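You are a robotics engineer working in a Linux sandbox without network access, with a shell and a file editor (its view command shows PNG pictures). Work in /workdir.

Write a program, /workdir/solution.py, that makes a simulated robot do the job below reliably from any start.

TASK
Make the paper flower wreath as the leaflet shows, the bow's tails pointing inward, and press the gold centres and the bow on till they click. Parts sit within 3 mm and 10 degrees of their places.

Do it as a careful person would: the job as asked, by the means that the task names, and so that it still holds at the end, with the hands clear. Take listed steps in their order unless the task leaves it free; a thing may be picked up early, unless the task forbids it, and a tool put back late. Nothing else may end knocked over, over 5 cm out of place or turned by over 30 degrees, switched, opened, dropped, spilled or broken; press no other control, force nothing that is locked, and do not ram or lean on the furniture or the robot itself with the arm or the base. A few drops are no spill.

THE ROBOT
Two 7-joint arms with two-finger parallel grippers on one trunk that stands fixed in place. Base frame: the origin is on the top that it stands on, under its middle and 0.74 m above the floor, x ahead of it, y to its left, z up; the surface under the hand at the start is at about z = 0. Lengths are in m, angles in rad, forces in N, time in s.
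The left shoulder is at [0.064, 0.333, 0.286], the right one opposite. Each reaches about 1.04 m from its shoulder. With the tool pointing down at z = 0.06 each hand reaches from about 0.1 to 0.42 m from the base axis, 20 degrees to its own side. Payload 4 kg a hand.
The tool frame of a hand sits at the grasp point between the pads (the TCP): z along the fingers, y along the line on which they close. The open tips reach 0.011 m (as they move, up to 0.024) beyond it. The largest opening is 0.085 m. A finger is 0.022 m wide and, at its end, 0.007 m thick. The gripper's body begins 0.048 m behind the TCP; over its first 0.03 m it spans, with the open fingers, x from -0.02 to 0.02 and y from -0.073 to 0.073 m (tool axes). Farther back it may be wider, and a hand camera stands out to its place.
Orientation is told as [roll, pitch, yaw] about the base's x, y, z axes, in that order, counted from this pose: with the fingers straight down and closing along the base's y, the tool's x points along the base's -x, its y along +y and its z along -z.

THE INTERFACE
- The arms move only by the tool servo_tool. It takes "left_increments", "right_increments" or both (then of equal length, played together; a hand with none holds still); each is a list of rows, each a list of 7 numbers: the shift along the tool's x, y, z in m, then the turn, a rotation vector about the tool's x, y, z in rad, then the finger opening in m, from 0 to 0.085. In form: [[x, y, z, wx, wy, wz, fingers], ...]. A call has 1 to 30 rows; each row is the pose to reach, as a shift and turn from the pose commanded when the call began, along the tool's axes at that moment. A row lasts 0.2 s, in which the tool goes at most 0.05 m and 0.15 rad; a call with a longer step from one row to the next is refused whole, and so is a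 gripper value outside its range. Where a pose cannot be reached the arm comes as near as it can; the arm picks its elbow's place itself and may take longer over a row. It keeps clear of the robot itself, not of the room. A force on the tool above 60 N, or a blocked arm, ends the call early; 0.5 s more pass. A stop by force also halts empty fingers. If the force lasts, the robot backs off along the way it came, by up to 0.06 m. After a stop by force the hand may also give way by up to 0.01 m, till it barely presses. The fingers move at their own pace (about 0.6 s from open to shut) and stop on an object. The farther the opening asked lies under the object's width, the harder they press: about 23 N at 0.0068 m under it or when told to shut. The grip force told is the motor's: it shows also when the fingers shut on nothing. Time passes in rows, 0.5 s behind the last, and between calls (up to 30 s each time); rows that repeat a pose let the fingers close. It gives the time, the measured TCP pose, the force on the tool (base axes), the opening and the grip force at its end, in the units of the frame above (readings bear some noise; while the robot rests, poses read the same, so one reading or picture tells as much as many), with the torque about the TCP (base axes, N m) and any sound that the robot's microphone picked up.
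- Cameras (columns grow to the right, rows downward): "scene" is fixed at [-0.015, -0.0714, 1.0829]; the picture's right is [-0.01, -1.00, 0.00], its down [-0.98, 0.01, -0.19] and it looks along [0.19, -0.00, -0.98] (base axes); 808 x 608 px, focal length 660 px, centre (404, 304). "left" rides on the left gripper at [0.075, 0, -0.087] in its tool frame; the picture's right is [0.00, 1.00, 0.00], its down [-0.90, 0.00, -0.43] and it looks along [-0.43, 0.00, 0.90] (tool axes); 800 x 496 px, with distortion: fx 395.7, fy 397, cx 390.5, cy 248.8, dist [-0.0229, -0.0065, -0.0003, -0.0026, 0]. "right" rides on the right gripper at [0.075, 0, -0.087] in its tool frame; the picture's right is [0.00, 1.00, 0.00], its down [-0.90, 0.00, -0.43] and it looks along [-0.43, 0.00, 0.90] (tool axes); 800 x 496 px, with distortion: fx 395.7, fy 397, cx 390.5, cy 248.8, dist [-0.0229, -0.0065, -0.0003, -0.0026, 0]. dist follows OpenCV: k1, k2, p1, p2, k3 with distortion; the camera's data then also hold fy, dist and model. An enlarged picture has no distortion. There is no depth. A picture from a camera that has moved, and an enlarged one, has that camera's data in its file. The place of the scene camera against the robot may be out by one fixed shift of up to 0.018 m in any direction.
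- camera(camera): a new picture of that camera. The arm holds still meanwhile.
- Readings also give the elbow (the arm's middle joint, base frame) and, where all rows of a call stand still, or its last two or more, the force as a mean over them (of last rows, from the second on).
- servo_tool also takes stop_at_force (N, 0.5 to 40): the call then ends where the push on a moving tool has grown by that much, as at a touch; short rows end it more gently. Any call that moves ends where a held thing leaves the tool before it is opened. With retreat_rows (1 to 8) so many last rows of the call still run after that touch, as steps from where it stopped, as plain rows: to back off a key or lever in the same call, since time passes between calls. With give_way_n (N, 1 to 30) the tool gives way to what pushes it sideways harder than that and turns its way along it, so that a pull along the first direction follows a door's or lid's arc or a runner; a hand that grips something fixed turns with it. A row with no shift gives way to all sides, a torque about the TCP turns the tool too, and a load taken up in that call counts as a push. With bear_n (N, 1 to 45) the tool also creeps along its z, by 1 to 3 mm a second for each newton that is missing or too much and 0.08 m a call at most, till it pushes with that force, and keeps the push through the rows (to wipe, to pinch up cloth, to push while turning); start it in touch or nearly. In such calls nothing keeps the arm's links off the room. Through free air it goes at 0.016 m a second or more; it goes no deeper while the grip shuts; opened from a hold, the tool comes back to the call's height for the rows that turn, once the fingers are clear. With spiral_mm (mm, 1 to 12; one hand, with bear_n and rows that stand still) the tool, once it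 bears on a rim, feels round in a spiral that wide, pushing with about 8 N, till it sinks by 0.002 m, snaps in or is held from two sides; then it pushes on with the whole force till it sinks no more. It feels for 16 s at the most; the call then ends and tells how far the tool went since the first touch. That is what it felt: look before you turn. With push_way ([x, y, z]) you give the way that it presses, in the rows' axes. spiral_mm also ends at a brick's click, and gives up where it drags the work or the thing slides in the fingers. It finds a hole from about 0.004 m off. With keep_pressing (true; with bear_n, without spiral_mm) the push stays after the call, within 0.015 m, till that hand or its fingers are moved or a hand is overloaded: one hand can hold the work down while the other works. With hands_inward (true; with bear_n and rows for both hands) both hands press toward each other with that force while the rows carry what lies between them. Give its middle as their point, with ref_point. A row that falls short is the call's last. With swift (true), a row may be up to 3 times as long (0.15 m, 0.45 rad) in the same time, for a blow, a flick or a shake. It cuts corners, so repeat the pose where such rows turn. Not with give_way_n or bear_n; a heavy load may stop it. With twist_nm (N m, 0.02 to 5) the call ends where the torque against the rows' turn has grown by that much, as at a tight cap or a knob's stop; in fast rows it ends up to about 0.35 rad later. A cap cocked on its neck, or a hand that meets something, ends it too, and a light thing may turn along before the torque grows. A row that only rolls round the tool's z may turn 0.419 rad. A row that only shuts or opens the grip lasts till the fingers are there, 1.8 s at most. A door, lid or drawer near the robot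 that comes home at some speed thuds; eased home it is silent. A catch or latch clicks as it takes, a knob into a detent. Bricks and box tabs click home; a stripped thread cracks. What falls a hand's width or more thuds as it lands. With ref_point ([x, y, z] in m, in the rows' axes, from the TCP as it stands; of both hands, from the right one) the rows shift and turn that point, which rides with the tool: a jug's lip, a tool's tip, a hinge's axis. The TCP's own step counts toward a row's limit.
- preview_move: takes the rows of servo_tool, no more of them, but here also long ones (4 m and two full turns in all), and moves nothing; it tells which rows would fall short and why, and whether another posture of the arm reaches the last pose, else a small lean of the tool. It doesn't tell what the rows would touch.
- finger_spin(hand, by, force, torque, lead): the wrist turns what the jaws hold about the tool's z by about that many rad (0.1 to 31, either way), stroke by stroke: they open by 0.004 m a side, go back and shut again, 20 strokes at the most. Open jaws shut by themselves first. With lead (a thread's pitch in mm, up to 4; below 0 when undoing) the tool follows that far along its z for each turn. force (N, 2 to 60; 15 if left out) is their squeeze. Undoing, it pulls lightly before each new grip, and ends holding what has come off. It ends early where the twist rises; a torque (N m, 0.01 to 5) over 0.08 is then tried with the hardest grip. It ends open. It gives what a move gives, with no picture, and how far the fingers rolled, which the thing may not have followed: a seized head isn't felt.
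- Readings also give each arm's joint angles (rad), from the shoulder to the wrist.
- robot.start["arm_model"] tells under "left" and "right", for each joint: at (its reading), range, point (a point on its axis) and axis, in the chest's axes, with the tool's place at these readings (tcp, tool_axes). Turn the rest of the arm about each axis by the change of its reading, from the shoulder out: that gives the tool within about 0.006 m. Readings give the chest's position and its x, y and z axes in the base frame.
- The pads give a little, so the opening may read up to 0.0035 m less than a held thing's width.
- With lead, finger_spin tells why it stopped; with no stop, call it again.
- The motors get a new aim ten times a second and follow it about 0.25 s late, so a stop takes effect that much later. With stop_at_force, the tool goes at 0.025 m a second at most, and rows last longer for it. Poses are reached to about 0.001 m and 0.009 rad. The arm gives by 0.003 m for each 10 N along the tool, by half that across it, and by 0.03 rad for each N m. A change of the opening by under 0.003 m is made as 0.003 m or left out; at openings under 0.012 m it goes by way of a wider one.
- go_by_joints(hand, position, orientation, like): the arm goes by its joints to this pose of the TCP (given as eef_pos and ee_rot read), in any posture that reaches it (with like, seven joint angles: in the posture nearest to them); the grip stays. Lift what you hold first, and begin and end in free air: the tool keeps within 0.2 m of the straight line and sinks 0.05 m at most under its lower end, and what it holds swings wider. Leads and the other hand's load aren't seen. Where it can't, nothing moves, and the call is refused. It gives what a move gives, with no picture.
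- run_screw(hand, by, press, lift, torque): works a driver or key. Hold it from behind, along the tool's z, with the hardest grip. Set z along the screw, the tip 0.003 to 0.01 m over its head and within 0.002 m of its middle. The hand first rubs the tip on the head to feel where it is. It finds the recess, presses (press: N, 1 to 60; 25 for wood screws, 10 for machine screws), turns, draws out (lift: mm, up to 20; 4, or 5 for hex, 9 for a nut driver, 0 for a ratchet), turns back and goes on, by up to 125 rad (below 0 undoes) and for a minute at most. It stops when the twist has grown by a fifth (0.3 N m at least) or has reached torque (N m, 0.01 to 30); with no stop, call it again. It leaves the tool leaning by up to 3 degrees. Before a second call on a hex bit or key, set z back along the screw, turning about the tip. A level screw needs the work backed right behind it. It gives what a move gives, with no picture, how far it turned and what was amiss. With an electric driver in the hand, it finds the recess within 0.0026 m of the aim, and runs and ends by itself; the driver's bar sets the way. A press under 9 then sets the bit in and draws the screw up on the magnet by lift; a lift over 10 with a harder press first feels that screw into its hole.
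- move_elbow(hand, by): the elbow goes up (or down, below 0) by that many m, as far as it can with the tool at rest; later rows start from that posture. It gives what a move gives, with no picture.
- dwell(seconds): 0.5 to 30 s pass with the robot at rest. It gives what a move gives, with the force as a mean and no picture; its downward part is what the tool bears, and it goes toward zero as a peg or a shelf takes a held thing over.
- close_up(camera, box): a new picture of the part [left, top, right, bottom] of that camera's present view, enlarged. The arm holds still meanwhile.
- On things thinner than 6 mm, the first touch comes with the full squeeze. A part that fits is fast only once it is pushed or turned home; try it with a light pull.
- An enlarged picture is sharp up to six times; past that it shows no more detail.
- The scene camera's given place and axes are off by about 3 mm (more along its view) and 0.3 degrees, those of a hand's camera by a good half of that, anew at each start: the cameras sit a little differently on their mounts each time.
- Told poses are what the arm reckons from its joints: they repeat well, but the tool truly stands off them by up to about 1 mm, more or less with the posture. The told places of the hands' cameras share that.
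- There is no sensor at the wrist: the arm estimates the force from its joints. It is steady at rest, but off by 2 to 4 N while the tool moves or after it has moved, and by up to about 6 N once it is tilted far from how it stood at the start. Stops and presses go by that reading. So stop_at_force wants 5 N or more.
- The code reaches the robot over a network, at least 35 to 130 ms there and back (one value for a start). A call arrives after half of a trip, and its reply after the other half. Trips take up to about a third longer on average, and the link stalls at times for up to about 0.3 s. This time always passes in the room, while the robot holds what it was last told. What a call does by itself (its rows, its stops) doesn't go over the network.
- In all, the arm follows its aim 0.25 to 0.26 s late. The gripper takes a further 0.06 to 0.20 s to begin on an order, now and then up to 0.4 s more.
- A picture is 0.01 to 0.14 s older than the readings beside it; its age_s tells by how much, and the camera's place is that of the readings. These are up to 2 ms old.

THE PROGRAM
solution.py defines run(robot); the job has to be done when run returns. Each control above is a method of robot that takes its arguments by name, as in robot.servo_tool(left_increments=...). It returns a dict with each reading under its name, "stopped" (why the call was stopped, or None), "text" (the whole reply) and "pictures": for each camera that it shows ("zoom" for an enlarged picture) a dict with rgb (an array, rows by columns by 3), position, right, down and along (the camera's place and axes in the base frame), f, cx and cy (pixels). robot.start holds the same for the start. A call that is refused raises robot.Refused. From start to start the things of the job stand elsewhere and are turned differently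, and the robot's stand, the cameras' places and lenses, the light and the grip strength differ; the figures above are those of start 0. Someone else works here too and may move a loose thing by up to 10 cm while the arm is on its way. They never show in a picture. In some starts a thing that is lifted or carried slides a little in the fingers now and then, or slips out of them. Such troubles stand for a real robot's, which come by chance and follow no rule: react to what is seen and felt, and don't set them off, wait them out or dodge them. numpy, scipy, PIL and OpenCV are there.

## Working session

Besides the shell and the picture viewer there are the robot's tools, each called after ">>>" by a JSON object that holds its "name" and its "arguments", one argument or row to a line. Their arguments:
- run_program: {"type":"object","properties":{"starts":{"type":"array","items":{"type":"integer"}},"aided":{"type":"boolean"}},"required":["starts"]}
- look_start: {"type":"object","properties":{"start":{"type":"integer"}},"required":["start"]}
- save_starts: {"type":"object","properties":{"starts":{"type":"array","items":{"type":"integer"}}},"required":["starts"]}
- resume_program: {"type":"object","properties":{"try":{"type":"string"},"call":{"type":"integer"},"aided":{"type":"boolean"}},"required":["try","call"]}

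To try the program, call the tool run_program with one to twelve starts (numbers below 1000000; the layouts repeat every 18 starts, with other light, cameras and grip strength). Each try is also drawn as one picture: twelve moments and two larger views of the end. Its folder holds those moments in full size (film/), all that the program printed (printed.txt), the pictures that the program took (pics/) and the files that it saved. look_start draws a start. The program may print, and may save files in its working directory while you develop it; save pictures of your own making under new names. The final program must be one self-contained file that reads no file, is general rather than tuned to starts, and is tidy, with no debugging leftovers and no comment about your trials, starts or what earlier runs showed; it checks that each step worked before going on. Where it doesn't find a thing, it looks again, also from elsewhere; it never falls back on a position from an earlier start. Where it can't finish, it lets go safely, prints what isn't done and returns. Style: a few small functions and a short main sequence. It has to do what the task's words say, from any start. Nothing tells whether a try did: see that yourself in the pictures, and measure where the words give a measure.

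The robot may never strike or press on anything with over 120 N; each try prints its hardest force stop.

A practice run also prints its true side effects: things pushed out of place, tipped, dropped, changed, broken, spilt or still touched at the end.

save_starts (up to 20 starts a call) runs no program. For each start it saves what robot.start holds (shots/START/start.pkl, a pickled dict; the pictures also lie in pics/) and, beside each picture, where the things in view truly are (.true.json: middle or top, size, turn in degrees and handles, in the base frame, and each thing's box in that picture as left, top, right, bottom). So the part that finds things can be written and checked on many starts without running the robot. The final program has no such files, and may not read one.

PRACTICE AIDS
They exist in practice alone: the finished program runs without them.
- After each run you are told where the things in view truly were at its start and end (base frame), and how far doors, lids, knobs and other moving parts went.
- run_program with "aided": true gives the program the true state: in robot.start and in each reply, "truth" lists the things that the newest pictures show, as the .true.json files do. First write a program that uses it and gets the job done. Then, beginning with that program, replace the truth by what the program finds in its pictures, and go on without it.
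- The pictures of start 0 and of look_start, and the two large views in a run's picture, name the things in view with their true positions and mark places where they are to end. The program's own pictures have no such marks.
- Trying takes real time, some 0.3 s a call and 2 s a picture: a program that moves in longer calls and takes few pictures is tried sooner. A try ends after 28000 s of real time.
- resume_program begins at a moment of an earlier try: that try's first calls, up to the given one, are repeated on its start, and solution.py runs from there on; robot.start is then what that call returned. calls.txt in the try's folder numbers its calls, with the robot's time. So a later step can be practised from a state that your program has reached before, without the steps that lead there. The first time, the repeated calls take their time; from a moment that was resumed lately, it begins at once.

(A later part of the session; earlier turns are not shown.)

```bash
cd /workdir && sed -n 1,420p solution.py
```

```text
"""Makes the paper flower wreath.

Each part is found in the pictures, taken with the arm and posture that clear the room best,
measured in the fingers, lined up over its peg, put on and checked. Lengths are in m, angles in
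rad, and a pose is a 4 x 4 matrix in the base frame.
"""
import heapq
from collections.abc import Sequence
from dataclasses import dataclass
from itertools import product

import cv2
import numpy as np
from scipy.ndimage import map_coordinates
from scipy.optimize import least_squares
from scipy.spatial.transform import Rotation

MM = 0.001
DEG = np.pi / 180
LEVEL = np.array([1, 1, 0])
ALL_ROUND = np.arange(0, 360, 30) * DEG


class Setback(Exception):
    """A step did not work; it may be tried again."""


class Impasse(Exception):
    """The job cannot be finished."""


# ---------------------------------------------------------------- geometry

def pose(position=(0, 0, 0), yaw=0.0, tilt=(0, 0)):
    """A pose turned by yaw about z, then by the rotation vector tilt about the base's x and y."""
    result = np.eye(4)
    result[:3, :3] = (Rotation.from_rotvec([*tilt, 0]) * Rotation.from_euler("z", yaw)).as_matrix()
    result[:3, 3] = position
    return result


def shifted(frame, x=0.0, y=0.0, z=0.0):
    return pose((x, y, z)) @ frame


def apply(frame, points):
    return np.asarray(points) @ frame[:3, :3].T + frame[:3, 3]


def yaw_of(frame):
    return np.arctan2(frame[1, 0] - frame[0, 1], frame[0, 0] + frame[1, 1])


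def tilt_of(frame):
    return np.arccos(min(1.0, abs(frame[2, 2])))


def levelled(frame, share=0.0):
    """The frame with only a share of its tilt left."""
    axis = unit(np.array([-frame[1, 2], frame[0, 2]]))
    return pose(frame[:3, 3], yaw_of(frame), share * tilt_of(frame) * axis)


def agree(a, b, distance, angle):
    """Whether two poses differ by less than a distance and an angle."""
    change = np.linalg.inv(a) @ b
    return length(change[:3, 3]) < distance and max(abs(yaw_of(change)), tilt_of(change)) < angle


def wrap(angle, period=2 * np.pi):
    return (angle + period / 2) % period - period / 2


def length(vectors):
    return np.linalg.norm(vectors, axis=-1)


def unit(vector):
    return vector / (length(vector) + 1e-12)


def circle(radius, z, count=24):
    angles = np.linspace(0, 2 * np.pi, count + 1)
    return np.stack([radius * np.cos(angles), radius * np.sin(angles), np.full(count + 1, z)], 1)


def edges(corners, spacing=np.inf, margin=0.0):
    """Short pieces (start, end) spread along a polyline, leaving out a margin at its corners."""
    pieces = []
    for a, b in zip(np.array(corners[:-1], float), np.array(corners[1:], float)):
        span = length(b - a)
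        count = max(1, round(span / spacing))
        for along in margin + (span - 2 * margin) * (np.arange(count) + 0.5) / count:
            pieces.append([a + (b - a) * along / span, a + (b - a) * (along / span + 0.01)])
    return np.array(pieces)


# ---------------------------------------------------------------- the kit and the leaflet's plan

@dataclass(frozen=True, eq=False)
class Grip:
    """A way to take a part between the pads."""
    yaws: Sequence          # of the hand against the part, in degrees
    width: float
    height: float           # of the fingertips over the part's base
    squeeze: float          # by which the fingers are told to stand closer than the width
    leans: Sequence         # of the hand as it takes the part, in degrees; the best comes first
    mounts: bool = False    # whether it holds the part well enough to put it on a peg
    edge: float = 0.0       # how far the part is from the middle of the pads
    play: float = 0.01      # by which the fingers stand wider than the part as they come down
    sink: float = 0.0       # by which the hand aims lower, so that the fingertips bear on the part
    tipped: float = 0.0     # lean of the hand at which a fallen part tips back onto its base

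    @property
    def opening(self):
        return self.width + self.play


@dataclass(frozen=True, eq=False)
class Lie:
    """A way in which a part may lie: how it then looks, and how it can be taken."""
    period: float           # turn after which it looks the same; 0 if it is round
    grips: tuple
    outline: np.ndarray
    marks: np.ndarray = None    # edges of its dark print, which lies to their left
    body: np.ndarray = None     # points on a solid part; outline then holds the rim of its hole


@dataclass(frozen=True, eq=False)
class Shape:
    """A kind of part. Its origin is the lower end of its hole."""
    radius: float           # of the circle that holds it
    areas: tuple            # least and most that it covers, seen from above
    seat: float             # height of its base on the wreath
    yaw: float              # on the wreath, whose y axis points to the bow
    floor: float            # height that the fingertips keep to clear the layer below
    clicks: bool
    upright: Lie
    fallen: tuple


GENTLE, FIRM = 0.0035, 0.008
ANY_LEAN, ANY_YAW = sorted(range(-30, 31, 6), key=abs), range(0, 360, 20)
CRAMPED = {"edge": 0.008, "play": 0.004}        # for a part that lies close against the ring


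def petal_height(radius):
    """The height (mm) of a petal's face over the flower's base, at a radius (mm)."""
    return 3.4 + 0.305 * (radius - 8.5)


def flower_lies(rim, vein_end, flats):
    """Six petals with veins on one face; rim holds their radii (mm) at 0, 7, ... 28 degrees."""
    def on_petal(x, y):
        return x, y, petal_height(np.hypot(x, y))

    def sixfold(*lines):
        return np.concatenate([apply(pose(yaw=k * 60 * DEG), np.concatenate(lines)) for k in range(6)]) * MM

    def by_tips(askew, leans, **details):
        width = 2 * ((radii * np.cos(angles + askew * DEG)).max() + 0.2) * MM
        yaws = sorted({yaw + side * askew for yaw in range(30, 360, 60) for side in (1, -1)})
        return Grip(yaws, width, 0.0012, GENTLE, leans, **details)

    radii, angles = np.r_[rim[:0:-1], rim], np.arange(-28, 29, 7) * DEG
    petal = edges([on_petal(r * np.cos(a), r * np.sin(a)) for r, a in zip(radii, angles)])
    strip = [on_petal(x, y) for x, y in
             ((8.5, -0.35), (vein_end, -0.35), (vein_end, 0.35), (8.5, 0.35), (8.5, -0.35))]
    ends = np.concatenate([edges(strip[1:3]), edges(strip[3:5])])
    sides = [edges(side, (vein_end - 8.5) / 4, 0.7) for side in (strip[0:2], strip[2:4])]
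    top = on_petal(rim[0], 0)[2]
    hole = edges(circle(2.4, 0, 18))[:3]
    grips = (Grip(range(0, 360, 60), flats, 0.0012, GENTLE, [0], mounts=True), by_tips(0, ANY_LEAN),
             *(by_tips(askew, [0], **CRAMPED) for askew in (0, 8, 16, 24)))
    by_hub = Grip(range(0, 360, 30), 0.0135, (top - 2.3) * MM, 0.002, [-8], edge=-0.006, sink=0.0022,
                  tipped=86 * DEG)
    return (Lie(60 * DEG, grips, sixfold(petal, sides[0], hole[:1] + (0, 0, 3)), sixfold(ends, ends, *sides)),
            (Lie(60 * DEG, (by_hub,), sixfold(petal - (0, 0, 0.8), hole) * (1, 1, -1) + (0, 0, top * MM)),))


def centre_lies():
    """A cylinder with a dome; once fallen it rests at any slant, with its hole toward its +x."""
    body = np.concatenate([circle(r, z, 36)[:-1] for r, z in ((6, 0), (6, 9.5), (4.4, 12), (2, 13))]) * MM
    hole = edges(circle(2.4 * MM, 0, 20))

    def slanted(slant, period, yaws):
        frame = pose(tilt=(0, -slant * DEG)) @ pose((0, 0, -0.0065))
        frame = shifted(frame, z=-apply(frame, body)[:, 2].min())
        grips = (Grip(yaws, 0.0125, 0.002, FIRM, ANY_LEAN, edge=0.006, tipped=70 * DEG),
                 Grip([180], 0.0125, 0.002, FIRM, ANY_LEAN),
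                 Grip(ANY_YAW, 0.015, 0.002, FIRM, [0], **CRAMPED))
        return Lie(period, grips, apply(frame, hole), body=apply(frame, body))

    upright = (Grip(ANY_YAW, 0.0125, 0.0048, FIRM, ANY_LEAN, mounts=True),
               Grip(range(0, 360, 10), 0.0125, 0.0048, FIRM, [0], **CRAMPED))
    return (Lie(0, upright, hole, body=body),
            (*(slanted(slant, 360 * DEG, [0]) for slant in (90, 120, 155)), slanted(180, 0, ANY_YAW)))


def bow_lies():
    """Two loops with dark insets and two tails, which point along its -y."""
    inset = edges([(8.4, -1.6, 10.2), (25.5, -7.3, 10.2), (25.5, 8.7, 10.2), (8.4, 1.6, 10.2),
                   (8.4, -1.6, 10.2)], 3, 1) * MM
    loop = edges([(7, -4.4, 10.2), (29, -11.5, 10.2), (29, 13.3, 10.2), (7, 4.8, 10.2)], 4, 3) * MM
    tail = edges([(2.4, -9, 1.4), (9.1, -29.8, 1.4), (13, -23.8, 1.4), (19.9, -25, 1.4),
                  (12.2, -9, 1.4)], 3, 0.5) * MM

    def mirrored(*lines):
        return np.concatenate([*lines, np.concatenate(lines)[:, ::-1] * (-1, 1, 1)])

    grips = (Grip([0, 180], 0.014, 0.003, GENTLE, ANY_LEAN, mounts=True),
             Grip([90, 270], 0.0584, 0.0035, GENTLE, ANY_LEAN))
    by_loops = Grip([270], 0.0584, 0.003, GENTLE, sorted(ANY_LEAN), tipped=78 * DEG)
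    return (Lie(360 * DEG, grips, mirrored(inset, loop, tail), mirrored(inset)),
            (Lie(360 * DEG, (by_loops,), mirrored(loop, tail) * (1, 1, 0) + (0, 0, 0.0115)),))


SHAPES = {
    "leaf": Shape(0.0285, (1200e-6, 2700e-6), 0.009, 0, 0.011, False,
                  *flower_lies([28.3, 27.4, 25.3, 22.7, 18.7], 23.95, 0.0507)),
    "large": Shape(0.024, (1120e-6, 2300e-6), 0.012, 30 * DEG, 0.020, False,
                   *flower_lies([23.8, 23.6, 23.2, 21.9, 18.6], 19.94, 0.0452)),
    "small": Shape(0.0166, (500e-6, 1120e-6), 0.015, 0, 0.0215, False,
                   *flower_lies([16.6, 16.5, 16.1, 15.3, 13.0], 13.85, 0.0316)),
    "centre": Shape(0.006, (30e-6, 350e-6), 0.018, 0, 0.021, True, *centre_lies()),
    "bow": Shape(0.032, (550e-6, 2000e-6), 0.009, 0, 0.010, True, *bow_lies()),
}

RING_INNER, RING_OUTER, RING_TOP, PEG_CIRCLE = 0.047, 0.095, 0.009, 0.071
PEGS = {"white": (200 * DEG, 0.0245), "red": (270 * DEG, 0.0245), "blue": (340 * DEG, 0.0245),
        "bow": (90 * DEG, 0.017)}      # bearing on the ring, height of the tip
FLOWERS = ("white", "red", "blue")
STEPS = ([("leaf", "green", peg) for peg in FLOWERS]            # shape, colour, peg
         + [("large", peg, peg) for peg in FLOWERS]
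         + [("small", peg, peg) for peg in FLOWERS]
         + [("centre", "gold", peg) for peg in FLOWERS]
         + [("bow", "purple", "bow")])

# The leaflet's frame lies at the middle of its foot, x toward its back. Its drawings of the ring
# are given by their middle (to the left, up the sheet) and their half height.
LEAFLET_HALF, LEAFLET_SHEET, LEAFLET_SLOPE, LEAFLET_DEPTH = 0.21, 0.30, 61.5 * DEG, 0.18
DRAWINGS = ((0.152, 0.19, 0.035), (0.051, 0.19, 0.035), (-0.05, 0.19, 0.035), (-0.15, 0.19, 0.035),
            (0.151, 0.058, 0.035), (-0.05, 0.07, 0.035), (-0.15, 0.065, 0.046))


def on_leaflet(left, up):
    return np.stack([0.003 + up * np.cos(LEAFLET_SLOPE), left, up * np.sin(LEAFLET_SLOPE)], -1)


def peg_tip(ring, peg):
    bearing, height = PEGS[peg]
    return apply(ring, [PEG_CIRCLE * np.cos(bearing), PEG_CIRCLE * np.sin(bearing), height])


# ---------------------------------------------------------------- pictures

HUES = {"red": (1.3, 0.1), "purple": (0.65, 0.9), "blue": (-0.46, 0.42), "green": (-0.42, -0.65),
        "gold": (0.27, -1.1)}       # log(R / G) and log(B / G) against the grey of the table
GLARE = np.log(245 + 8)     # brightness at which a print no longer shows
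CONTOUR_LINES = 48


class Picture:
    """A picture without distortion, kept as the logarithm of its colours, with its camera."""

    def __init__(self, log, position, axes, focal, centre):
        self.log, self.position, self.axes = log, position, axes
        self.focal, self.centre = focal, centre

    @classmethod
    def of(cls, data, shift=0.0):
        rgb = np.ascontiguousarray(data["rgb"])
        focal = np.array([data["f"], data.get("fy", data["f"])])
        centre = np.array([data["cx"], data["cy"]])
        if data.get("dist") is not None:
            matrix = np.array([[focal[0], 0, centre[0]], [0, focal[1], centre[1]], [0, 0, 1]])
            rgb = cv2.undistort(rgb, matrix, np.array(data["dist"], float))
        axes = np.array([data["right"], data["down"], data["along"]], float)
        return cls(np.log(rgb.astype(np.float32) + 8), np.add(data["position"], shift), axes,
                   focal, centre - 0.5)

    def depth(self, points):
        return (points - self.position) @ self.axes[2]

    def project(self, points):
        local = (points - self.position) @ self.axes.T
        return self.centre + self.focal * local[..., :2] / np.maximum(local[..., 2:], 1e-3)

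    def at_height(self, pixel, z):
        ray = np.r_[(pixel - self.centre) / self.focal, 1] @ self.axes
        return self.position + ray * (z - self.position[2]) / ray[2]

    def box(self, point, half):
        """The pixels' box, of the picture's own proportions, that holds what is within half of point."""
        size = np.array(self.log.shape[1::-1])
        span = size * np.clip(2 * half * self.focal[1] / self.depth(point) / size[1], 1 / 6, 1)
        corner = np.clip(self.project(point) - span / 2, 0, size - span)
        return [int(value) for value in (*corner, *(corner + span))]

    def around(self, point, half, step):
        """The part within half of a point, resampled so that a pixel there measures step."""
        scale = max(self.depth(point), 0.02) / (self.focal * step)
        size = round(half / step)
        offset = size - self.project(point) * scale
        log = self.log
        if scale[0] < 0.9:
            log = cv2.GaussianBlur(log, (0, 0), 0.4 / scale[0])
        log = cv2.warpAffine(log, np.c_[np.diag(scale), offset], (2 * size, 2 * size),
                             flags=cv2.INTER_CUBIC, borderMode=cv2.BORDER_REPLICATE)
        return Picture(log, self.position, self.axes, self.focal * scale,
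                       self.centre * scale + offset)


def sample(image, pixels, order=1):
    return map_coordinates(image, [pixels[..., 1], pixels[..., 0]], order=order)


def blur(image, sigma):
    return cv2.GaussianBlur(image, (0, 0), sigma)


def goldness(log):
    """Positive on gold, near zero or below on the table, the ring and the flowers."""
    red, green, blue = np.moveaxis(log, -1, 0)
    return np.minimum(green - blue, 4 * (red - green) + 0.6) - 2 * np.maximum(red - green - 0.6, 0)


def edge_field(log):
    """The direction of the edges at each pixel, as a complex number of twice their angle."""
    smooth = blur(log, 0.9)
    slope = (cv2.Sobel(smooth, cv2.CV_32F, 1, 0) + 1j * cv2.Sobel(smooth, cv2.CV_32F, 0, 1)) / 8
    field = (slope ** 2).sum(2) / ((np.abs(slope) ** 2).sum(2) + 0.02 ** 2)
    return blur(field.real.astype(np.float32), 1.5) + 1j * blur(field.imag.astype(np.float32), 1.5)


def match(picture, outlines, point, reach, step, bonus=None, usual=None):
    """Finds which of the outlines shows best near point: its index, its level shift and its score.

    Lines beyond the usual number raise the score where they show, and lower it where they don't.
    """
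    size = max(length(lines - point).max() for lines in outlines)
    view = picture.around(point, size + reach + 4 * step, step)
    field = edge_field(view.log)
    span = round(reach / step)
    best = (0, np.zeros(3), -np.inf)
    for index, lines in enumerate(outlines):
        pixels = view.project(lines)
        along = (pixels[:, 1] - pixels[:, 0]) @ [1, 1j]
        corners = np.clip(np.round(pixels[:, 0]).astype(int) - span, 0, len(field) - 2 * span - 1)
        score = sum((field[v:v + 2 * span + 1, u:u + 2 * span + 1] * weight).real
                    for (u, v), weight in zip(corners, -np.conj(along / np.abs(along)) ** 2))
        score = 0.35 + (score - 0.35 * len(lines)) / (usual or len(lines))
        if bonus is not None:
            low = len(field) // 2 - span
            score += bonus(view.log)[low:low + 2 * span + 1, low:low + 2 * span + 1]
        if score.max() > best[2]:
            move = np.array(np.unravel_index(score.argmax(), score.shape))[::-1] - span
            best = (index, view.at_height(view.project(point) + move, point[2]) - point, score.max())
    return best


def refine(view, image, lines_at, start, reaches):
    """Fits the parameters of lines_at to edges of image that are darker on the lines' left.

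    Gives the parameters and the share of the lines that then lie on an edge.
    """
    values = np.array(start, float)
    for reach in reaches:
        pixels = view.project(lines_at(values))
        along = pixels[:, 1] - pixels[:, 0]
        normals = along[:, ::-1] * [-1, 1] / length(along)[:, None]
        offsets = np.arange(-reach - 1, reach + 1.01, 0.125)
        profile = sample(image, pixels[:, :1] + offsets[:, None] * normals[:, None], 3)
        rise = profile[:, 16:] - profile[:, :-16]
        found = pixels[:, 0] + offsets[8:-8][rise.argmax(1), None] * normals
        clear = rise.max(1) > 0.3 * np.median(rise.max(1))

        def misses(trial):
            return ((view.project(lines_at(trial)[:, 0]) - found) * normals).sum(1) * clear

        values = least_squares(misses, values, loss="cauchy", f_scale=max(0.6, reach / 5)).x
    return values, np.mean(clear & (np.abs(misses(values)) < 1.0))


def nudged(frame, values):
    """The frame shifted by three values in mm and turned by up to three more, in degrees."""
    result = shifted(frame, *values[:3] * MM)
    turn = np.r_[values[3:], 0, 0, 0][:3] * DEG
    result[:3, :3] = Rotation.from_rotvec(turn).as_matrix() @ frame[:3, :3]
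    return result


def facing(picture, lie, frame):
    """How squarely the hole of a solid part faces the camera, from -1 to 1."""
    hole, middle = apply(frame, [lie.outline[:, 0].mean(0), lie.body.mean(0)])
    return unit(hole - middle) @ unit(picture.position - hole)


def darkness(picture, rim):
    """By how much it is darker within a rim than around it."""
    light, middle = blur(picture.log[..., :2].mean(2), 2), rim.mean(0)
    inside, around = (sample(light, picture.project(middle + scale * (rim - middle))) for scale in (0.5, 1.8))
    return np.median(around) - np.median(inside)


def outline(picture, lie, frame):
    """The edges that a part so placed shows to the camera."""
    lines = apply(frame, lie.outline)
    if lie.body is None:
        return lines
    points = apply(frame, lie.body)
    hull = cv2.convexHull(picture.project(points).astype(np.float32), returnPoints=False)[:, 0]
    corners = points[np.r_[hull, hull[0]]]
    way = np.r_[0, np.cumsum(length(np.diff(picture.project(corners), axis=0)))]
    stops = (np.arange(CONTOUR_LINES)[:, None] + (0.5, 0.51)) * way[-1] / CONTOUR_LINES
    contour = np.stack([np.interp(stops, way, values) for values in corners.T], -1)
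    return np.concatenate([contour, lines]) if facing(picture, lie, frame) > 0.1 else contour


def rough_pose(picture, lie, guess, reach, turn=np.pi, step=0.5 * MM):
```

```bash
cd /workdir && sed -n 420,950p solution.py
```

```text
def rough_pose(picture, lie, guess, reach, turn=np.pi, step=0.5 * MM):
    """The guessed pose of a part, shifted level and turned onto its outline, and its score."""
    turn = min(turn, lie.period / 2)
    guesses = [guess @ pose(yaw=angle) for angle in np.arange(-turn, turn + DEG, 3 * DEG)]
    outlines = [outline(picture, lie, frame) for frame in guesses]
    usual = None if lie.body is None else CONTOUR_LINES
    index, shift, score = match(picture, outlines, guess[:3, 3], reach, step, usual=usual)
    return shifted(guesses[index], *shift), score


def close_pose(picture, lie, guess, reach, turn):
    """The pose of a part in an enlarged picture, and its score; a print gives height and tilt, too."""
    frame, score = rough_pose(picture, lie, guess, reach, turn, 0.25 * MM if lie.body is None else 0.15 * MM)
    if lie.body is not None and facing(picture, lie, frame) > 0.5:
        score += np.interp(darkness(picture, apply(frame, lie.outline[:, 0])), (0.1, 0.6), (-0.25, 0.1))
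    if lie.marks is None:
        return frame, score
    view = picture.around(frame[:3, 3], length(lie.marks).max() + 0.016, 0.1 * MM)
    light = blur(view.log.mean(2), 1.4)
    values, share = refine(view, light, lambda trial: apply(nudged(frame, trial), lie.marks), np.zeros(6),
                           (10, 7, 4, 3))
    if share > 0.75:
        return nudged(frame, values), share
    pixels = view.project(apply(frame, lie.outline[:, 0]))
    visible = np.mean(sample(cv2.erode(light, np.ones((7, 7))), pixels) < GLARE)
    return frame, score / max(visible, 0.3) if visible < 0.96 else 0    # in glare the outline has to do


def find_peg(picture, guess, reach):
    """The middle of the flat tip of a peg near guess, or None."""
    def gold_core(log):
        return np.clip(blur(goldness(log), 4), 0, 0.5)

    rim = edges(circle(1 * MM, 0, 20)) + guess
    _, shift, score = match(picture, [rim], guess, reach, 0.08 * MM, gold_core)
    return guess + shift if score > 0.6 else None


def camera_shift(picture, tool, opening):
    """How far a hand's camera truly sits off its told place, judged by the pads, and how well they fit."""
    inner, sole = edges([(-11, 0, -36), (-11, 0, -6)], 3), edges([(-6, 0, 0), (7, 0, 0)], 3)
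    tip, heel = edges([(11, 1, -3.7), (11, 6, -3.7)], 1), edges([(-11, 3, -37.5), (-11, 0.5, -37.5)], 1)
    pad = np.concatenate([inner, sole, tip, heel])[:, ::-1] * MM + (0, opening / 2, tip_reach(opening))
    lines = apply(tool, np.concatenate([pad, pad[:, ::-1] * [1, -1, 1]]))
    values, share = refine(picture, blur(picture.log.mean(2), 0.7), lambda trial: lines - trial * MM,
                           np.zeros(3), (16, 12, 8, 4, 2))
    return tool[:3, :3].T @ values * MM, share


def find_leaflet(pictures):
    """The leaflet's frame, from where its green drawings show, and how well they do."""
    def drawn(scales):
        units = np.concatenate([circle(scale, 0, 7)[:-1] for scale in scales])
        return np.concatenate([on_leaflet(left + 0.045 * units[:, 0], up + half * units[:, 1])
                               for left, up, half in DRAWINGS])

    def green_share(places, points):
        return sum(sample(green, picture.project(places[:, None] + points), 0).mean(1)
                   for picture, green in zip(pictures, greens))

    logs = [picture.log - np.median(picture.log - picture.log[..., 1:2], axis=(0, 1)) for picture in pictures]
    greens = [blur((log @ (-1, 2, -1) > 0.22).astype(np.float32), 1.5) for log in logs]
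    place, yaw = np.array([0.45, 0, 0]), 0.0
    coarse = (22, 22), 0.015, 72, 6, (0.72, 0.8), (0.25, 1.25)
    fine = (7, 42), 0.003, 6, 1, (0.62, 0.88), (0.33, 1.12)     # may still slide by a column of drawings
    for counts, step, turn, turn_step, ink, paper in (coarse, fine):
        grid = step * np.array(list(product(*(range(-count, count + 1) for count in counts), [0])))
        places = apply(pose(place, yaw), grid)
        yaws = yaw + np.arange(-turn, turn + 1, turn_step) * DEG
        scores = np.array([green_share(places, apply(pose(yaw=angle), drawn(ink)))
                           - green_share(places, apply(pose(yaw=angle), drawn(paper))) for angle in yaws])
        best = np.unravel_index(scores.argmax(), scores.shape)
        place, yaw = places[best[1]], yaws[best[0]]
    return pose(place, yaw), scores.max()


CELL, REGION = 0.002, 0.6       # the top view's grid; how far from the ring parts may lie
TABLE = np.stack(np.meshgrid(np.arange(-0.1, 0.9, CELL), np.arange(-0.8, 0.8, CELL), [0.005],
                             indexing="ij"), -1)[:, :, 0]


def cell_of(point):
    index = np.round((point[:2] - TABLE[0, 0, :2]) / CELL).astype(int)
    return tuple(np.clip(index, 0, np.array(TABLE.shape[:2]) - 1))


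def table_shown(picture, leaflet, spheres):
    """The cells of the table that a picture shows well, past the leaflet and the robot's spheres."""
    shown = np.ones(picture.log.shape[:2], np.uint8)
    for *middle, radius in spheres:
        depth = picture.depth(np.array(middle))
        if depth > radius:
            pixel = np.round(picture.project(np.array(middle))).astype(int)
            cv2.circle(shown, tuple(pixel.tolist()), int(picture.focal[0] * radius / depth), 0, -1)
    shown = cv2.remap(shown, picture.project(TABLE).astype(np.float32), None, cv2.INTER_NEAREST) > 0

    local = apply(np.linalg.inv(leaflet), TABLE)
    eye = apply(np.linalg.inv(leaflet), picture.position)
    normal = np.array([-np.sin(LEAFLET_SLOPE), 0, np.cos(LEAFLET_SLOPE)])
    share = np.clip(eye @ normal / ((eye - local) @ normal + 1e-9), 0, 1)
    hit = eye + (local - eye) * share[..., None]
    shown &= ~((local[..., 0] > -0.008) & (np.abs(hit[..., 1]) < LEAFLET_HALF + 0.012)
               & (hit[..., 2] < LEAFLET_SHEET)) & (local[..., 0] < LEAFLET_DEPTH)
    distance = length(TABLE - picture.position)
    return shown & (distance < 2 * picture.position[2]) & (picture.depth(TABLE) > 0.02)


def top_view(picture, shown):
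    """The shown cells of the table, seen from above: a mask for each colour."""
    if not shown.any():
        return {name: shown for name in (*HUES, "white")}
    log = cv2.remap(blur(picture.log, 0.6), picture.project(TABLE).astype(np.float32), None, cv2.INTER_LINEAR)
    tint = log[..., ::2] - log[..., 1:2]
    tint -= np.median(tint[shown & (length(tint) < 0.25)], axis=0)
    hue = (tint @ np.array([unit(np.array(value)) for value in HUES.values()]).T).argmax(-1)
    masks = {name: (hue == k) & (length(tint) > 0.42 * length(value)) & shown
             for k, (name, value) in enumerate(HUES.items())}
    light = np.where(shown, log.mean(-1), 9).astype(np.float32)
    ground = cv2.morphologyEx(light, cv2.MORPH_OPEN, cv2.getStructuringElement(cv2.MORPH_ELLIPSE, (29, 29)))
    bare = (shown & (length(tint) < 0.25) & (light > np.median(light[shown]) - 0.4)).astype(np.float32)
    ground = np.maximum(ground, cv2.blur(light * bare, (61, 61)) / (cv2.blur(bare, (61, 61)) + 1e-6))
    masks["white"] = (light > ground + 0.16) & (bare > 0)
    return masks


def find_blobs(masks, shown):
    """Patches in a top view with the colour and size of a part: (kind, colour, place)."""
    kinds = {"green": ("leaf",), "gold": ("centre",), "purple": ("bow",)}
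    inside = cv2.erode(shown.astype(np.uint8), np.ones((5, 5)))
    for colour, mask in masks.items():
        mask = cv2.morphologyEx(mask.astype(np.uint8), cv2.MORPH_CLOSE, np.ones((3, 3)))
        if colour == "white":
            mask = cv2.morphologyEx(mask, cv2.MORPH_OPEN, np.ones((3, 3)))
        for contour in cv2.findContours(mask, cv2.RETR_EXTERNAL, cv2.CHAIN_APPROX_NONE)[0]:
            (column, row), radius = cv2.minEnclosingCircle(contour)
            area = (cv2.contourArea(contour) + len(contour) / 2 + 1) * CELL ** 2
            for kind in kinds.get(colour, ("large", "small")):
                least, most = SHAPES[kind].areas
                if (least < area < most and abs(radius * CELL - SHAPES[kind].radius) < 0.007
                        and inside[contour[:, 0, 1], contour[:, 0, 0]].mean() > 0.75):
                    yield kind, colour, (TABLE[0, 0] + CELL * np.array([row, column, 0])) * LEVEL


def find_ring(masks):
    """The middle of the ring in a top view, and the share of it that shows."""
    distance = length(np.mgrid[-58:59, -58:59].T * CELL)
    band = ((distance > RING_INNER) & (distance < RING_OUTER)).astype(np.float32)
    kernel = (band - (1 - band) * (distance < 0.115)) / band.sum()
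    green = cv2.morphologyEx(masks["green"].astype(np.float32), cv2.MORPH_CLOSE, np.ones((7, 7)))
    score = cv2.filter2D(green, -1, kernel.astype(np.float32))
    return TABLE[np.unravel_index(score.argmax(), score.shape)] * LEVEL, score.max()


def ring_pose(picture, middle):
    """The ring's pose, from the uneven spacing of its pegs, and how well they show."""
    rims = np.concatenate([edges(circle(r, RING_TOP, 60)) for r in (RING_INNER, RING_OUTER)])
    _, shift, _ = match(picture, [rims + middle], middle, 0.01, 0.5 * MM)
    view = picture.around(middle, 0.12, 0.5 * MM)
    gold = cv2.dilate(np.clip(blur(goldness(view.log), 1.2), 0, 0.5), np.ones((5, 5)))
    rings = [pose(middle + shift, yaw) for yaw in np.arange(0, 360, 0.5) * DEG]
    tips = np.array([[peg_tip(ring, peg) for peg in PEGS] for ring in rings])
    score = sample(blur(gold, 2), view.project(tips)).mean(1) / 0.5
    return rings[score.argmax()], score.max()


# ---------------------------------------------------------------- the robot's body

FINGERS_DOWN = np.diag([-1.0, 1.0, -1.0, 1.0])
UPPER_ARM, FOREARM, HAND = 0.4208, 0.3143, 0.3095
WIDE_OPEN, PAD_HALF = 0.085, 0.011
HOVER = 0.075       # height of the TCP at which the fingers clear everything on the table
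# Spheres (x, y, z, radius) round the mast that carries the scene camera.
MAST = np.array([(0, 0, 0.03, 0.05), (0, 0, 0.075, 0.045), (0.04, 0, 0.11, 0.036),
                 (0, 0, 0.115, 0.04), (-0.07, 0, 0.115, 0.045)]
                + [(0.033 - 0.265 * z, 0, z, 0.027) for z in np.arange(0.16, 1.0, 0.035)])
HAND_SPHERES = 16
# Wrist, elbow and shoulder: the joint, the joint at the link's other end, half width and radius.
LINKS = (5, 3, 0.022, 0.044), (3, 1, 0.026, 0.053), (1, None, 0.026, 0.053)


def tip_reach(opening):
    """How far the fingertips stand beyond the TCP at this opening."""
    return np.interp(opening, (0, 0.015, 0.03, 0.046, 0.057, 0.066, 0.085),
                     (0.0240, 0.0242, 0.0234, 0.0215, 0.0196, 0.0173, 0.0108))


def fingertips(opening, play=0.0):
    """Points in the tool frame that the fingertips pass as they close by play to this opening."""
    across = np.linspace(opening / 2, (opening + play) / 2 + 0.007, 4)
    along = np.linspace(-PAD_HALF, PAD_HALF, 5)
    return np.array(list(product(along, [*across, *-across], [tip_reach(opening)])))


def at_hover(tool):
    return shifted(tool, z=HOVER - tool[2, 3])


def hand_spheres(opening):
    """Spheres round the hand in the tool frame; the fingers come first."""
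    tip, half = tip_reach(opening), opening / 2
    paired = ((0, half + 0.004, tip - 0.01, 0.013), (0, half + 0.009, tip - 0.035, 0.016),
              (0, 0.03 + 0.6 * half, -0.045, 0.022), (0, 0.035 + 0.3 * half, -0.07, 0.022),
              (0.055, 0.025, -0.162, 0.025))
    return np.array([(x, side * y, z, r) for x, y, z, r in paired for side in (1, -1)]
                    + [(0.08, 0, -0.097, 0.022), (0, 0, -0.09, 0.042), (0, 0, -0.13, 0.042),
                       (0, 0, -0.175, 0.043), (0, 0, -0.22, 0.04), (0, 0, -0.265, 0.04)])


def gap(a, b):
    """The least distance between the spheres a (..., n, 4) and the spheres b (m, 4)."""
    squares = ((a[..., :3] ** 2).sum(-1)[..., None] + (b[:, :3] ** 2).sum(-1)
               - 2 * a[..., :3] @ b[:, :3].T)
    return (np.sqrt(np.maximum(squares, 0)) - a[..., 3:] - b[:, 3]).min((-1, -2))


class Chain:
    """The kinematics of one arm, for many postures at once."""

    def __init__(self, start, side):
        model, chest = start["arm_model"][side], np.array(start["chest position"])
        self.zero, self.limits = np.array(model["at"]), np.array(model["range"])
        self.points = np.array(model["point"]) + chest
        self.axes = np.array(model["axis"]) / length(model["axis"])[:, None]
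        self.tcp, self.tool_axes = np.array(model["tcp"]) + chest, np.array(model["tool_axes"]).T
        self.shoulder = np.array([*self.points[0, :2], self.points[1, 2]])
        self.column = np.array([(*self.shoulder[:2], z, 0.048) for z in np.arange(0.03, 0.3, 0.042)])

    def forward(self, joints):
        """The joints' points and axes and the tool's poses."""
        turn, shift = np.tile(np.eye(3), (len(joints), 1, 1)), np.zeros((len(joints), 3))
        points, axes = [], []
        for point, axis, angles in zip(self.points, self.axes, (joints - self.zero).T):
            points.append(turn @ point + shift)
            axes.append(turn @ axis)
            turn = turn @ Rotation.from_rotvec(angles[:, None] * axis).as_matrix()
            shift = points[-1] - turn @ point
        tools = np.tile(np.eye(4), (len(joints), 1, 1))
        tools[:, :3, :3], tools[:, :3, 3] = turn @ self.tool_axes, turn @ self.tcp + shift
        return np.stack(points, 1), np.stack(axes, 1), tools

    def upright(self, tools):
        """Postures near the tool poses with the elbow straight over the line to the wrist."""
        wrist = tools[:, :3, 3] - HAND * tools[:, :3, 2] - self.shoulder
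        span = np.clip(length(wrist), 0.2, 0.73)
        joints = np.zeros((len(tools), 7))
        joints[:, 0] = np.arctan2(wrist[:, 1], wrist[:, 0]) * np.sign(self.axes[0, 2])
        joints[:, 1] = (np.arctan2(length(wrist[:, :2]), wrist[:, 2])
                        - np.arccos((UPPER_ARM ** 2 + span ** 2 - FOREARM ** 2) / (2 * UPPER_ARM * span)))
        joints[:, 3] = np.arccos((span ** 2 - UPPER_ARM ** 2 - FOREARM ** 2) / (2 * UPPER_ARM * FOREARM))
        joints[:, 5] = np.pi - joints[:, 1] - joints[:, 3]
        _, axes, reached = self.forward(joints)
        have, want = reached[:, :3, 0], tools[:, :3, 0]
        joints[:, 6] = np.arctan2((np.cross(have, want) * axes[:, 6]).sum(1), (have * want).sum(1))
        return joints

    def round_about(self, places, rolls, degrees):
        """Upright postures every so many degrees round the shoulder, at places (radius, height)."""
        tools = [pose((*self.shoulder[:2], height), bearing * DEG) @ pose((radius, 0, 0)) @ FINGERS_DOWN
                 for (radius, height), bearing in product(places, range(-120, 121, degrees))]
        return np.array([(*joints[:6], roll) for joints in self.upright(np.array(tools)) for roll in rolls])

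    def inverse(self, tools, seeds):
        """Postures for the tool poses that keep the seeds' third joint, and which are usable."""
        joints, free = seeds.copy(), [0, 1, 3, 4, 5, 6]
        for _ in range(16):
            flipped = np.cos(joints[:, 4]) < -0.1       # the wrist has two postures for each pose
            joints[flipped, 4:] = joints[flipped, 4:] * (1, -1, 1) + (np.pi, 0, np.pi)
            points, axes, reached = self.forward(joints)
            turn = Rotation.from_matrix(tools[:, :3, :3] @ reached[:, :3, :3].transpose(0, 2, 1))
            error = np.hstack([tools[:, :3, 3] - reached[:, :3, 3], 0.3 * turn.as_rotvec()])
            levers = reached[:, None, :3, 3] - points
            jacobian = np.concatenate([np.cross(axes, levers), 0.3 * axes], 2)[:, free]
            step = np.linalg.solve(jacobian @ jacobian.transpose(0, 2, 1) + 1e-5 * np.eye(6),
                                   jacobian @ error[..., None])[..., 0]
            joints[:, free] += step / np.maximum(1, np.abs(step).max(1, keepdims=True) / 0.5)
        joints = wrap(joints)
        spare = np.minimum(joints - self.limits[:, 0] - (0.2, 0.1, 0.2, 0.3, 0.2, 0.1, 0.2),
                           self.limits[:, 1] - joints - (0.2, 0.1, 0.2, 0.04, 0.2, 0.1, 0.2))
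        return joints, (length(error) < 1 * MM) & (spare > 0).all(1)

    def spheres(self, joints, opening):
        """Spheres round the moving links, from the fingers to the shoulder."""
        points, axes, tools = self.forward(joints)
        hand = hand_spheres(opening)
        middles = [tools[:, :3, :3] @ sphere[:3] + tools[:, :3, 3] for sphere in hand]
        radii = list(hand[:, 3])
        for joint, above, wide, radius in LINKS:
            middles += [points[:, joint] + side * wide * axes[:, joint] for side in (1, -1)]
            radii += [radius] * 2
            if above is not None:
                shares = np.arange(1, 7) / 7
                middles += [points[:, joint] + s * (points[:, above] - points[:, joint]) for s in shares]
                radii += [radius - 0.002] * 6
        return np.dstack([np.stack(middles, 1), np.tile(radii, (len(joints), 1))])


class Arm:
    """One arm with its hand and camera: its latest readings, its aim and what it holds."""

    def __init__(self, robot, side):
        self.robot, self.side, self.chain = robot, side, Chain(robot.start, side)
        self.load, self.opening, self.clicked = None, WIDE_OPEN, False
        self.read(robot.start)
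        self.aim = self.first_tool = self.tool
        self.first_picture = Picture.of(robot.start["pictures"][side])
        self.camera_shift, self.camera_fit = np.zeros(3), 0.55
        self.calibrate(self.first_picture)

    def read(self, reply):
        self.tool = pose(reply[f"{self.side}_eef_pos"])
        self.tool[:3, :3] = Rotation.from_euler("xyz", reply[f"{self.side}_ee_rot"]).as_matrix()
        self.tool = self.tool @ FINGERS_DOWN
        self.joints = np.array(reply[f"{self.side}_joint angles"])
        self.width = reply[f"{self.side}_grip_width"]
        self.gripping = reply[f"{self.side}_grasp_force"] > 0.7
        self.force = np.array(reply[f"{self.side}_contact_force"])
        self.clicked |= "snap" in str(reply.get("heard"))

    def arrive(self, reply, aim):
        """Takes in the reply to a move; tells whether the move ran to its end."""
        self.read(reply)
        self.aim = self.tool if reply["stopped"] else aim
        if self.load and not self.gripping:
            self.load.part.frame, self.load = pose((*self.tool[:2, 3], 0)), None
            raise Setback("the part left the fingers")
        return not reply["stopped"]

    def spheres(self):
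        spheres = [*self.chain.spheres(self.joints[None], self.width)[0], *self.chain.column]
        if self.load:
            spheres.append((*(self.tool @ self.load.hold)[:3, 3], self.load.part.shape.radius + 0.008))
        return np.array(spheres)

    def swing(self, joints):
        """Goes to a posture along the straight line in the joints."""
        tool = self.chain.forward(joints[None])[2][0]
        angles = Rotation.from_matrix((tool @ FINGERS_DOWN)[:3, :3]).as_euler("xyz")
        reply = self.robot.go_by_joints(hand=self.side, position=tool[:3, 3].tolist(),
                                        orientation=angles.tolist(), like=joints.tolist())
        if not self.arrive(reply, tool):
            raise Setback(f"the {self.side} arm was stopped on its way")

    def move(self, target, step=0.02, **options):
        """Moves the tool straight to a pose nearby, by at most step in a row, and lets it settle."""
        change = np.linalg.inv(self.aim) @ target
        shift = np.r_[change[:3, 3], Rotation.from_matrix(change[:3, :3]).as_rotvec()]
        count = int(np.clip(np.ceil(max(length(shift[:3]) / step, length(shift[3:]) / 0.1)), 1, 28))
        rows = [[*(shift * min(1, k / count)).tolist(), float(self.opening)] for k in range(1, count + 3)]
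        return self.arrive(self.robot.servo_tool(**{f"{self.side}_increments": rows}, **options), target)

    def set_fingers(self, opening):
        if opening != self.opening:
            self.opening = opening
            self.move(self.aim)

    def rise(self):
        if self.tool[2, 3] < HOVER - 2 * MM:
            self.move(at_hover(self.aim), 0.01)

    def calibrate(self, picture):
        if self.camera_fit < 0.85 and self.width > 0.04 and not self.load:
            shift, fit = camera_shift(picture, self.tool, self.width)
            if fit > self.camera_fit:
                self.camera_shift, self.camera_fit = shift, fit

    def look(self, point=None, half=None):
        """A picture from the hand; with a point, an enlarged one of what lies within half of it."""
        if point is None:
            data = self.robot.camera(camera=self.side)["pictures"][self.side]
            self.calibrate(Picture.of(data))
        else:
            box = self.first_picture.box(apply(self.first_tool @ np.linalg.inv(self.tool), point), half)
            data = self.robot.close_up(camera=self.side, box=box)["pictures"]["zoom"]
        return Picture.of(data, self.tool[:3, :3] @ self.camera_shift)


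# ---------------------------------------------------------------- moving through the room

@dataclass(eq=False)
class Way:
    """Postures of an arm: the first is reached through free air, the others by short moves."""
    cost: float
    arm: Arm
    joints: np.ndarray
    opening: float
    choice: object


class Room:
    """Keeps the arms clear of leaflet, walls, robot and table. One works while the other rests."""

    def __init__(self, arms, leaflet):
        self.arms, self.leaflet = arms, leaflet
        self.sides, self.rests = (np.inf, -np.inf), {}
        for arm in arms:
            self.widen(arm.chain.shoulder, 0.11)
            for *middle, radius in arm.spheres():
                self.widen(middle, radius + 0.005)
        for arm in arms:
            other = self.other(arm).chain
            postures = arm.chain.round_about([(0.3, 0.42)], (0, 1.6, -1.6), 5)
            clear = np.minimum(self.clearance(arm, postures, WIDE_OPEN, other.column).min(1), 0.025)
            apart = np.minimum(length(arm.chain.forward(postures)[2][:, :3, 3] - other.shoulder), 0.72)
            self.rests[arm] = postures[np.argmax(20 * clear + apart - 0.01 * np.abs(postures[:, 6]))]

    def other(self, arm):
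        return self.arms[arm is self.arms[0]]

    def widen(self, point, margin):
        """Walls may stand at the sides, so the arms stay near where something is known to be."""
        lateral = apply(np.linalg.inv(self.leaflet), point)[1]
        self.sides = min(self.sides[0], lateral - margin), max(self.sides[1], lateral + margin)

    def free(self, points):
        """The distances of points from the leaflet and from the walls."""
        x, y, z = np.moveaxis(apply(np.linalg.inv(self.leaflet), points), -1, 0)
        off_sheet = np.maximum(z * np.cos(LEAFLET_SLOPE) - x * np.sin(LEAFLET_SLOPE),
                               z - LEAFLET_SHEET * np.sin(LEAFLET_SLOPE))
        leaflet = np.hypot(np.maximum(off_sheet, 0), np.maximum(np.abs(y) - LEAFLET_HALF, 0))
        walls = np.minimum.reduce([LEAFLET_DEPTH - x, y - self.sides[0], self.sides[1] - y])
        return np.stack([leaflet - 0.01, walls])

    def clearance(self, arm, joints, opening, others):
        """For each posture, the room left to leaflet, walls, robot and, lastly, the table."""
        spheres = arm.chain.spheres(joints, opening)[:, :-2]        # the shoulder stays in its place
        robot = np.minimum(gap(spheres, np.concatenate([MAST, others])),
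                           gap(spheres[:, :HAND_SPHERES], arm.chain.column))
        return np.stack([*(self.free(spheres[..., :3]) - spheres[..., 3]).min(-1), robot - 0.008,
                         3 * ((spheres[..., 2] - spheres[..., 3]).min(1) - 0.038)], 1)

    def ways(self, arms, opening, options):
        """The options (cost, tool poses, choice) that the arms can follow, with their full cost."""
        return [way for arm in arms for way in self.ways_of(arm, opening, options)]

    def ways_of(self, arm, opening, options):
        """The ways of one arm, with the elbow upright or swung to either side."""
        other = self.other(arm)
        others = np.concatenate([other.chain.spheres(self.rests[other][None], WIDE_OPEN)[0],
                                 other.chain.column])
        costs, runs, choices = zip(*options)
        tools = np.reshape(runs, (-1, 4, 4))
        seeds, shape, ways = arm.chain.upright(tools), np.shape(runs)[:2], []
        for swivel in (0, -0.6, 0.6):
            seeds[:, 2] = swivel
            joints, usable = arm.chain.inverse(tools, seeds)
            clear = np.zeros(len(tools))
            clear[usable] = self.clearance(arm, joints[usable], opening, others)[:, :3].min(1)
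            joints, clear = joints.reshape(*shape, 7), clear.reshape(shape).min(1)
            cost = (np.array(costs) + 40 * np.maximum(0.04 - clear, 0) + abs(swivel)
                    + 0.3 * np.abs(joints[:, 0] - arm.joints).max(1)
                    + np.maximum(0.8 - joints[:, :, 3].min(1), 0))
            good = (clear > 0) & (np.ptp(joints, axis=1).max(1) < 1)
            ways += [Way(cost[k], arm, joints[k], opening, choices[k]) for k in np.flatnonzero(good)]
        return ways

    def route(self, arm, goal):
        """The shortest chain of postures to goal with clear straight lines between them, or None."""
        others = self.other(arm).spheres()
        places = (0.28, 0.11), (0.4, 0.11), (0.52, 0.11), (0.65, 0.11), (0.27, 0.22), (0.3, 0.42)
        lifted = np.array([arm.joints, goal]) - (0, 0.25, 0, 0, 0, 0, 0)
        stops = np.vstack([lifted, arm.chain.round_about(places, (arm.joints[6], goal[6]), 15)])
        stops = stops[self.clearance(arm, stops, arm.opening, others).min(1) > 0.015]
        nodes = np.vstack([arm.joints, goal, stops])
        needed = np.minimum(self.clearance(arm, nodes, arm.opening, others), 0.022) - 0.005
        steps = length((nodes[:, None] - nodes) * (1, 1, 1, 1, 0.5, 0.5, 0.3)) + 0.2
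        if arm.load:        # is carried low
            steps[:, 2:] += 10 * np.abs(arm.chain.forward(stops)[2][:, 2, 3] - 0.11)
        queue, reached, checks = [(0, 0, [0])], set(), 0
        while queue and checks < 1500:
            _, cost, path = heapq.heappop(queue)
            if path[-1] in reached:
                continue
            checks += 1
            ends = nodes[[path[-2:][0], path[-1]]]
            line = np.linspace(*ends, 2 + int((np.ptp(ends, axis=0) * (25, 25, 25, 25, 15, 15, 8)).max()))
            if (self.clearance(arm, line, arm.opening, others) < needed[path[-2:]].min(0)).any():
                continue
            if path[-1] == 1:
                return nodes[path]
            reached.add(path[-1])
            for k in set(range(len(nodes))) - reached:
                total = cost + steps[path[-1], k]
                heapq.heappush(queue, (total + 1.5 * (steps[k, 1] - 0.2), total, path + [k]))
        return None

    def travel(self, arm, goal):
        """Takes the arm through free air to a posture; tells whether there was a route."""
        path = self.route(arm, goal)
        if path is None:
            return False
        try:
            for a, b in zip(path[:-1], path[1:]):
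                for joints in np.linspace(a, b, 2 + int(np.abs(b - a)[:6].max() / 1.1))[1:]:
                    arm.swing(joints)
        except arm.robot.Refused:
            return False
        return True

    def rest(self, arm):
        points = arm.chain.forward(np.array([arm.joints, self.rests[arm]]))[0]
        return length(points[0] - points[1]).max() < 0.02 or self.travel(arm, self.rests[arm])

    def withdraw(self):
        for arm in (*self.arms, self.arms[0]):
            self.rest(arm)

    def go(self, ways):
        """Takes an arm to the beginning of the best way that can be reached, and gives that way."""
        for _ in range(min(len(ways), 10)):
            way = min(ways, key=lambda way: way.cost)
            arm, other = way.arm, self.other(way.arm)
            if self.rest(other) or (self.rest(arm) and self.rest(other)):
                if not arm.load:
                    arm.set_fingers(way.opening)
                if self.travel(arm, way.joints[0]):
                    return way
            for alike in ways:
                if alike.arm is arm:
                    alike.cost += 3 * np.exp(-2 * length(alike.joints[0] - way.joints[0]))
        raise Setback("no arm can get there")


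# ---------------------------------------------------------------- what lies on the table

WINDOWS = 0.022 * np.array([(x, y, 0) for x, y in product(range(-5, 6), repeat=2) if np.hypot(x, y) < 5.9])
SLANTS = [(0, 0), *circle(20 * DEG, 0, 6)[:-1, :2], *circle(38 * DEG, 0, 10)[:-1, :2]]


class Part:
    """A part with the pose and the lie in which it was last seen."""
```

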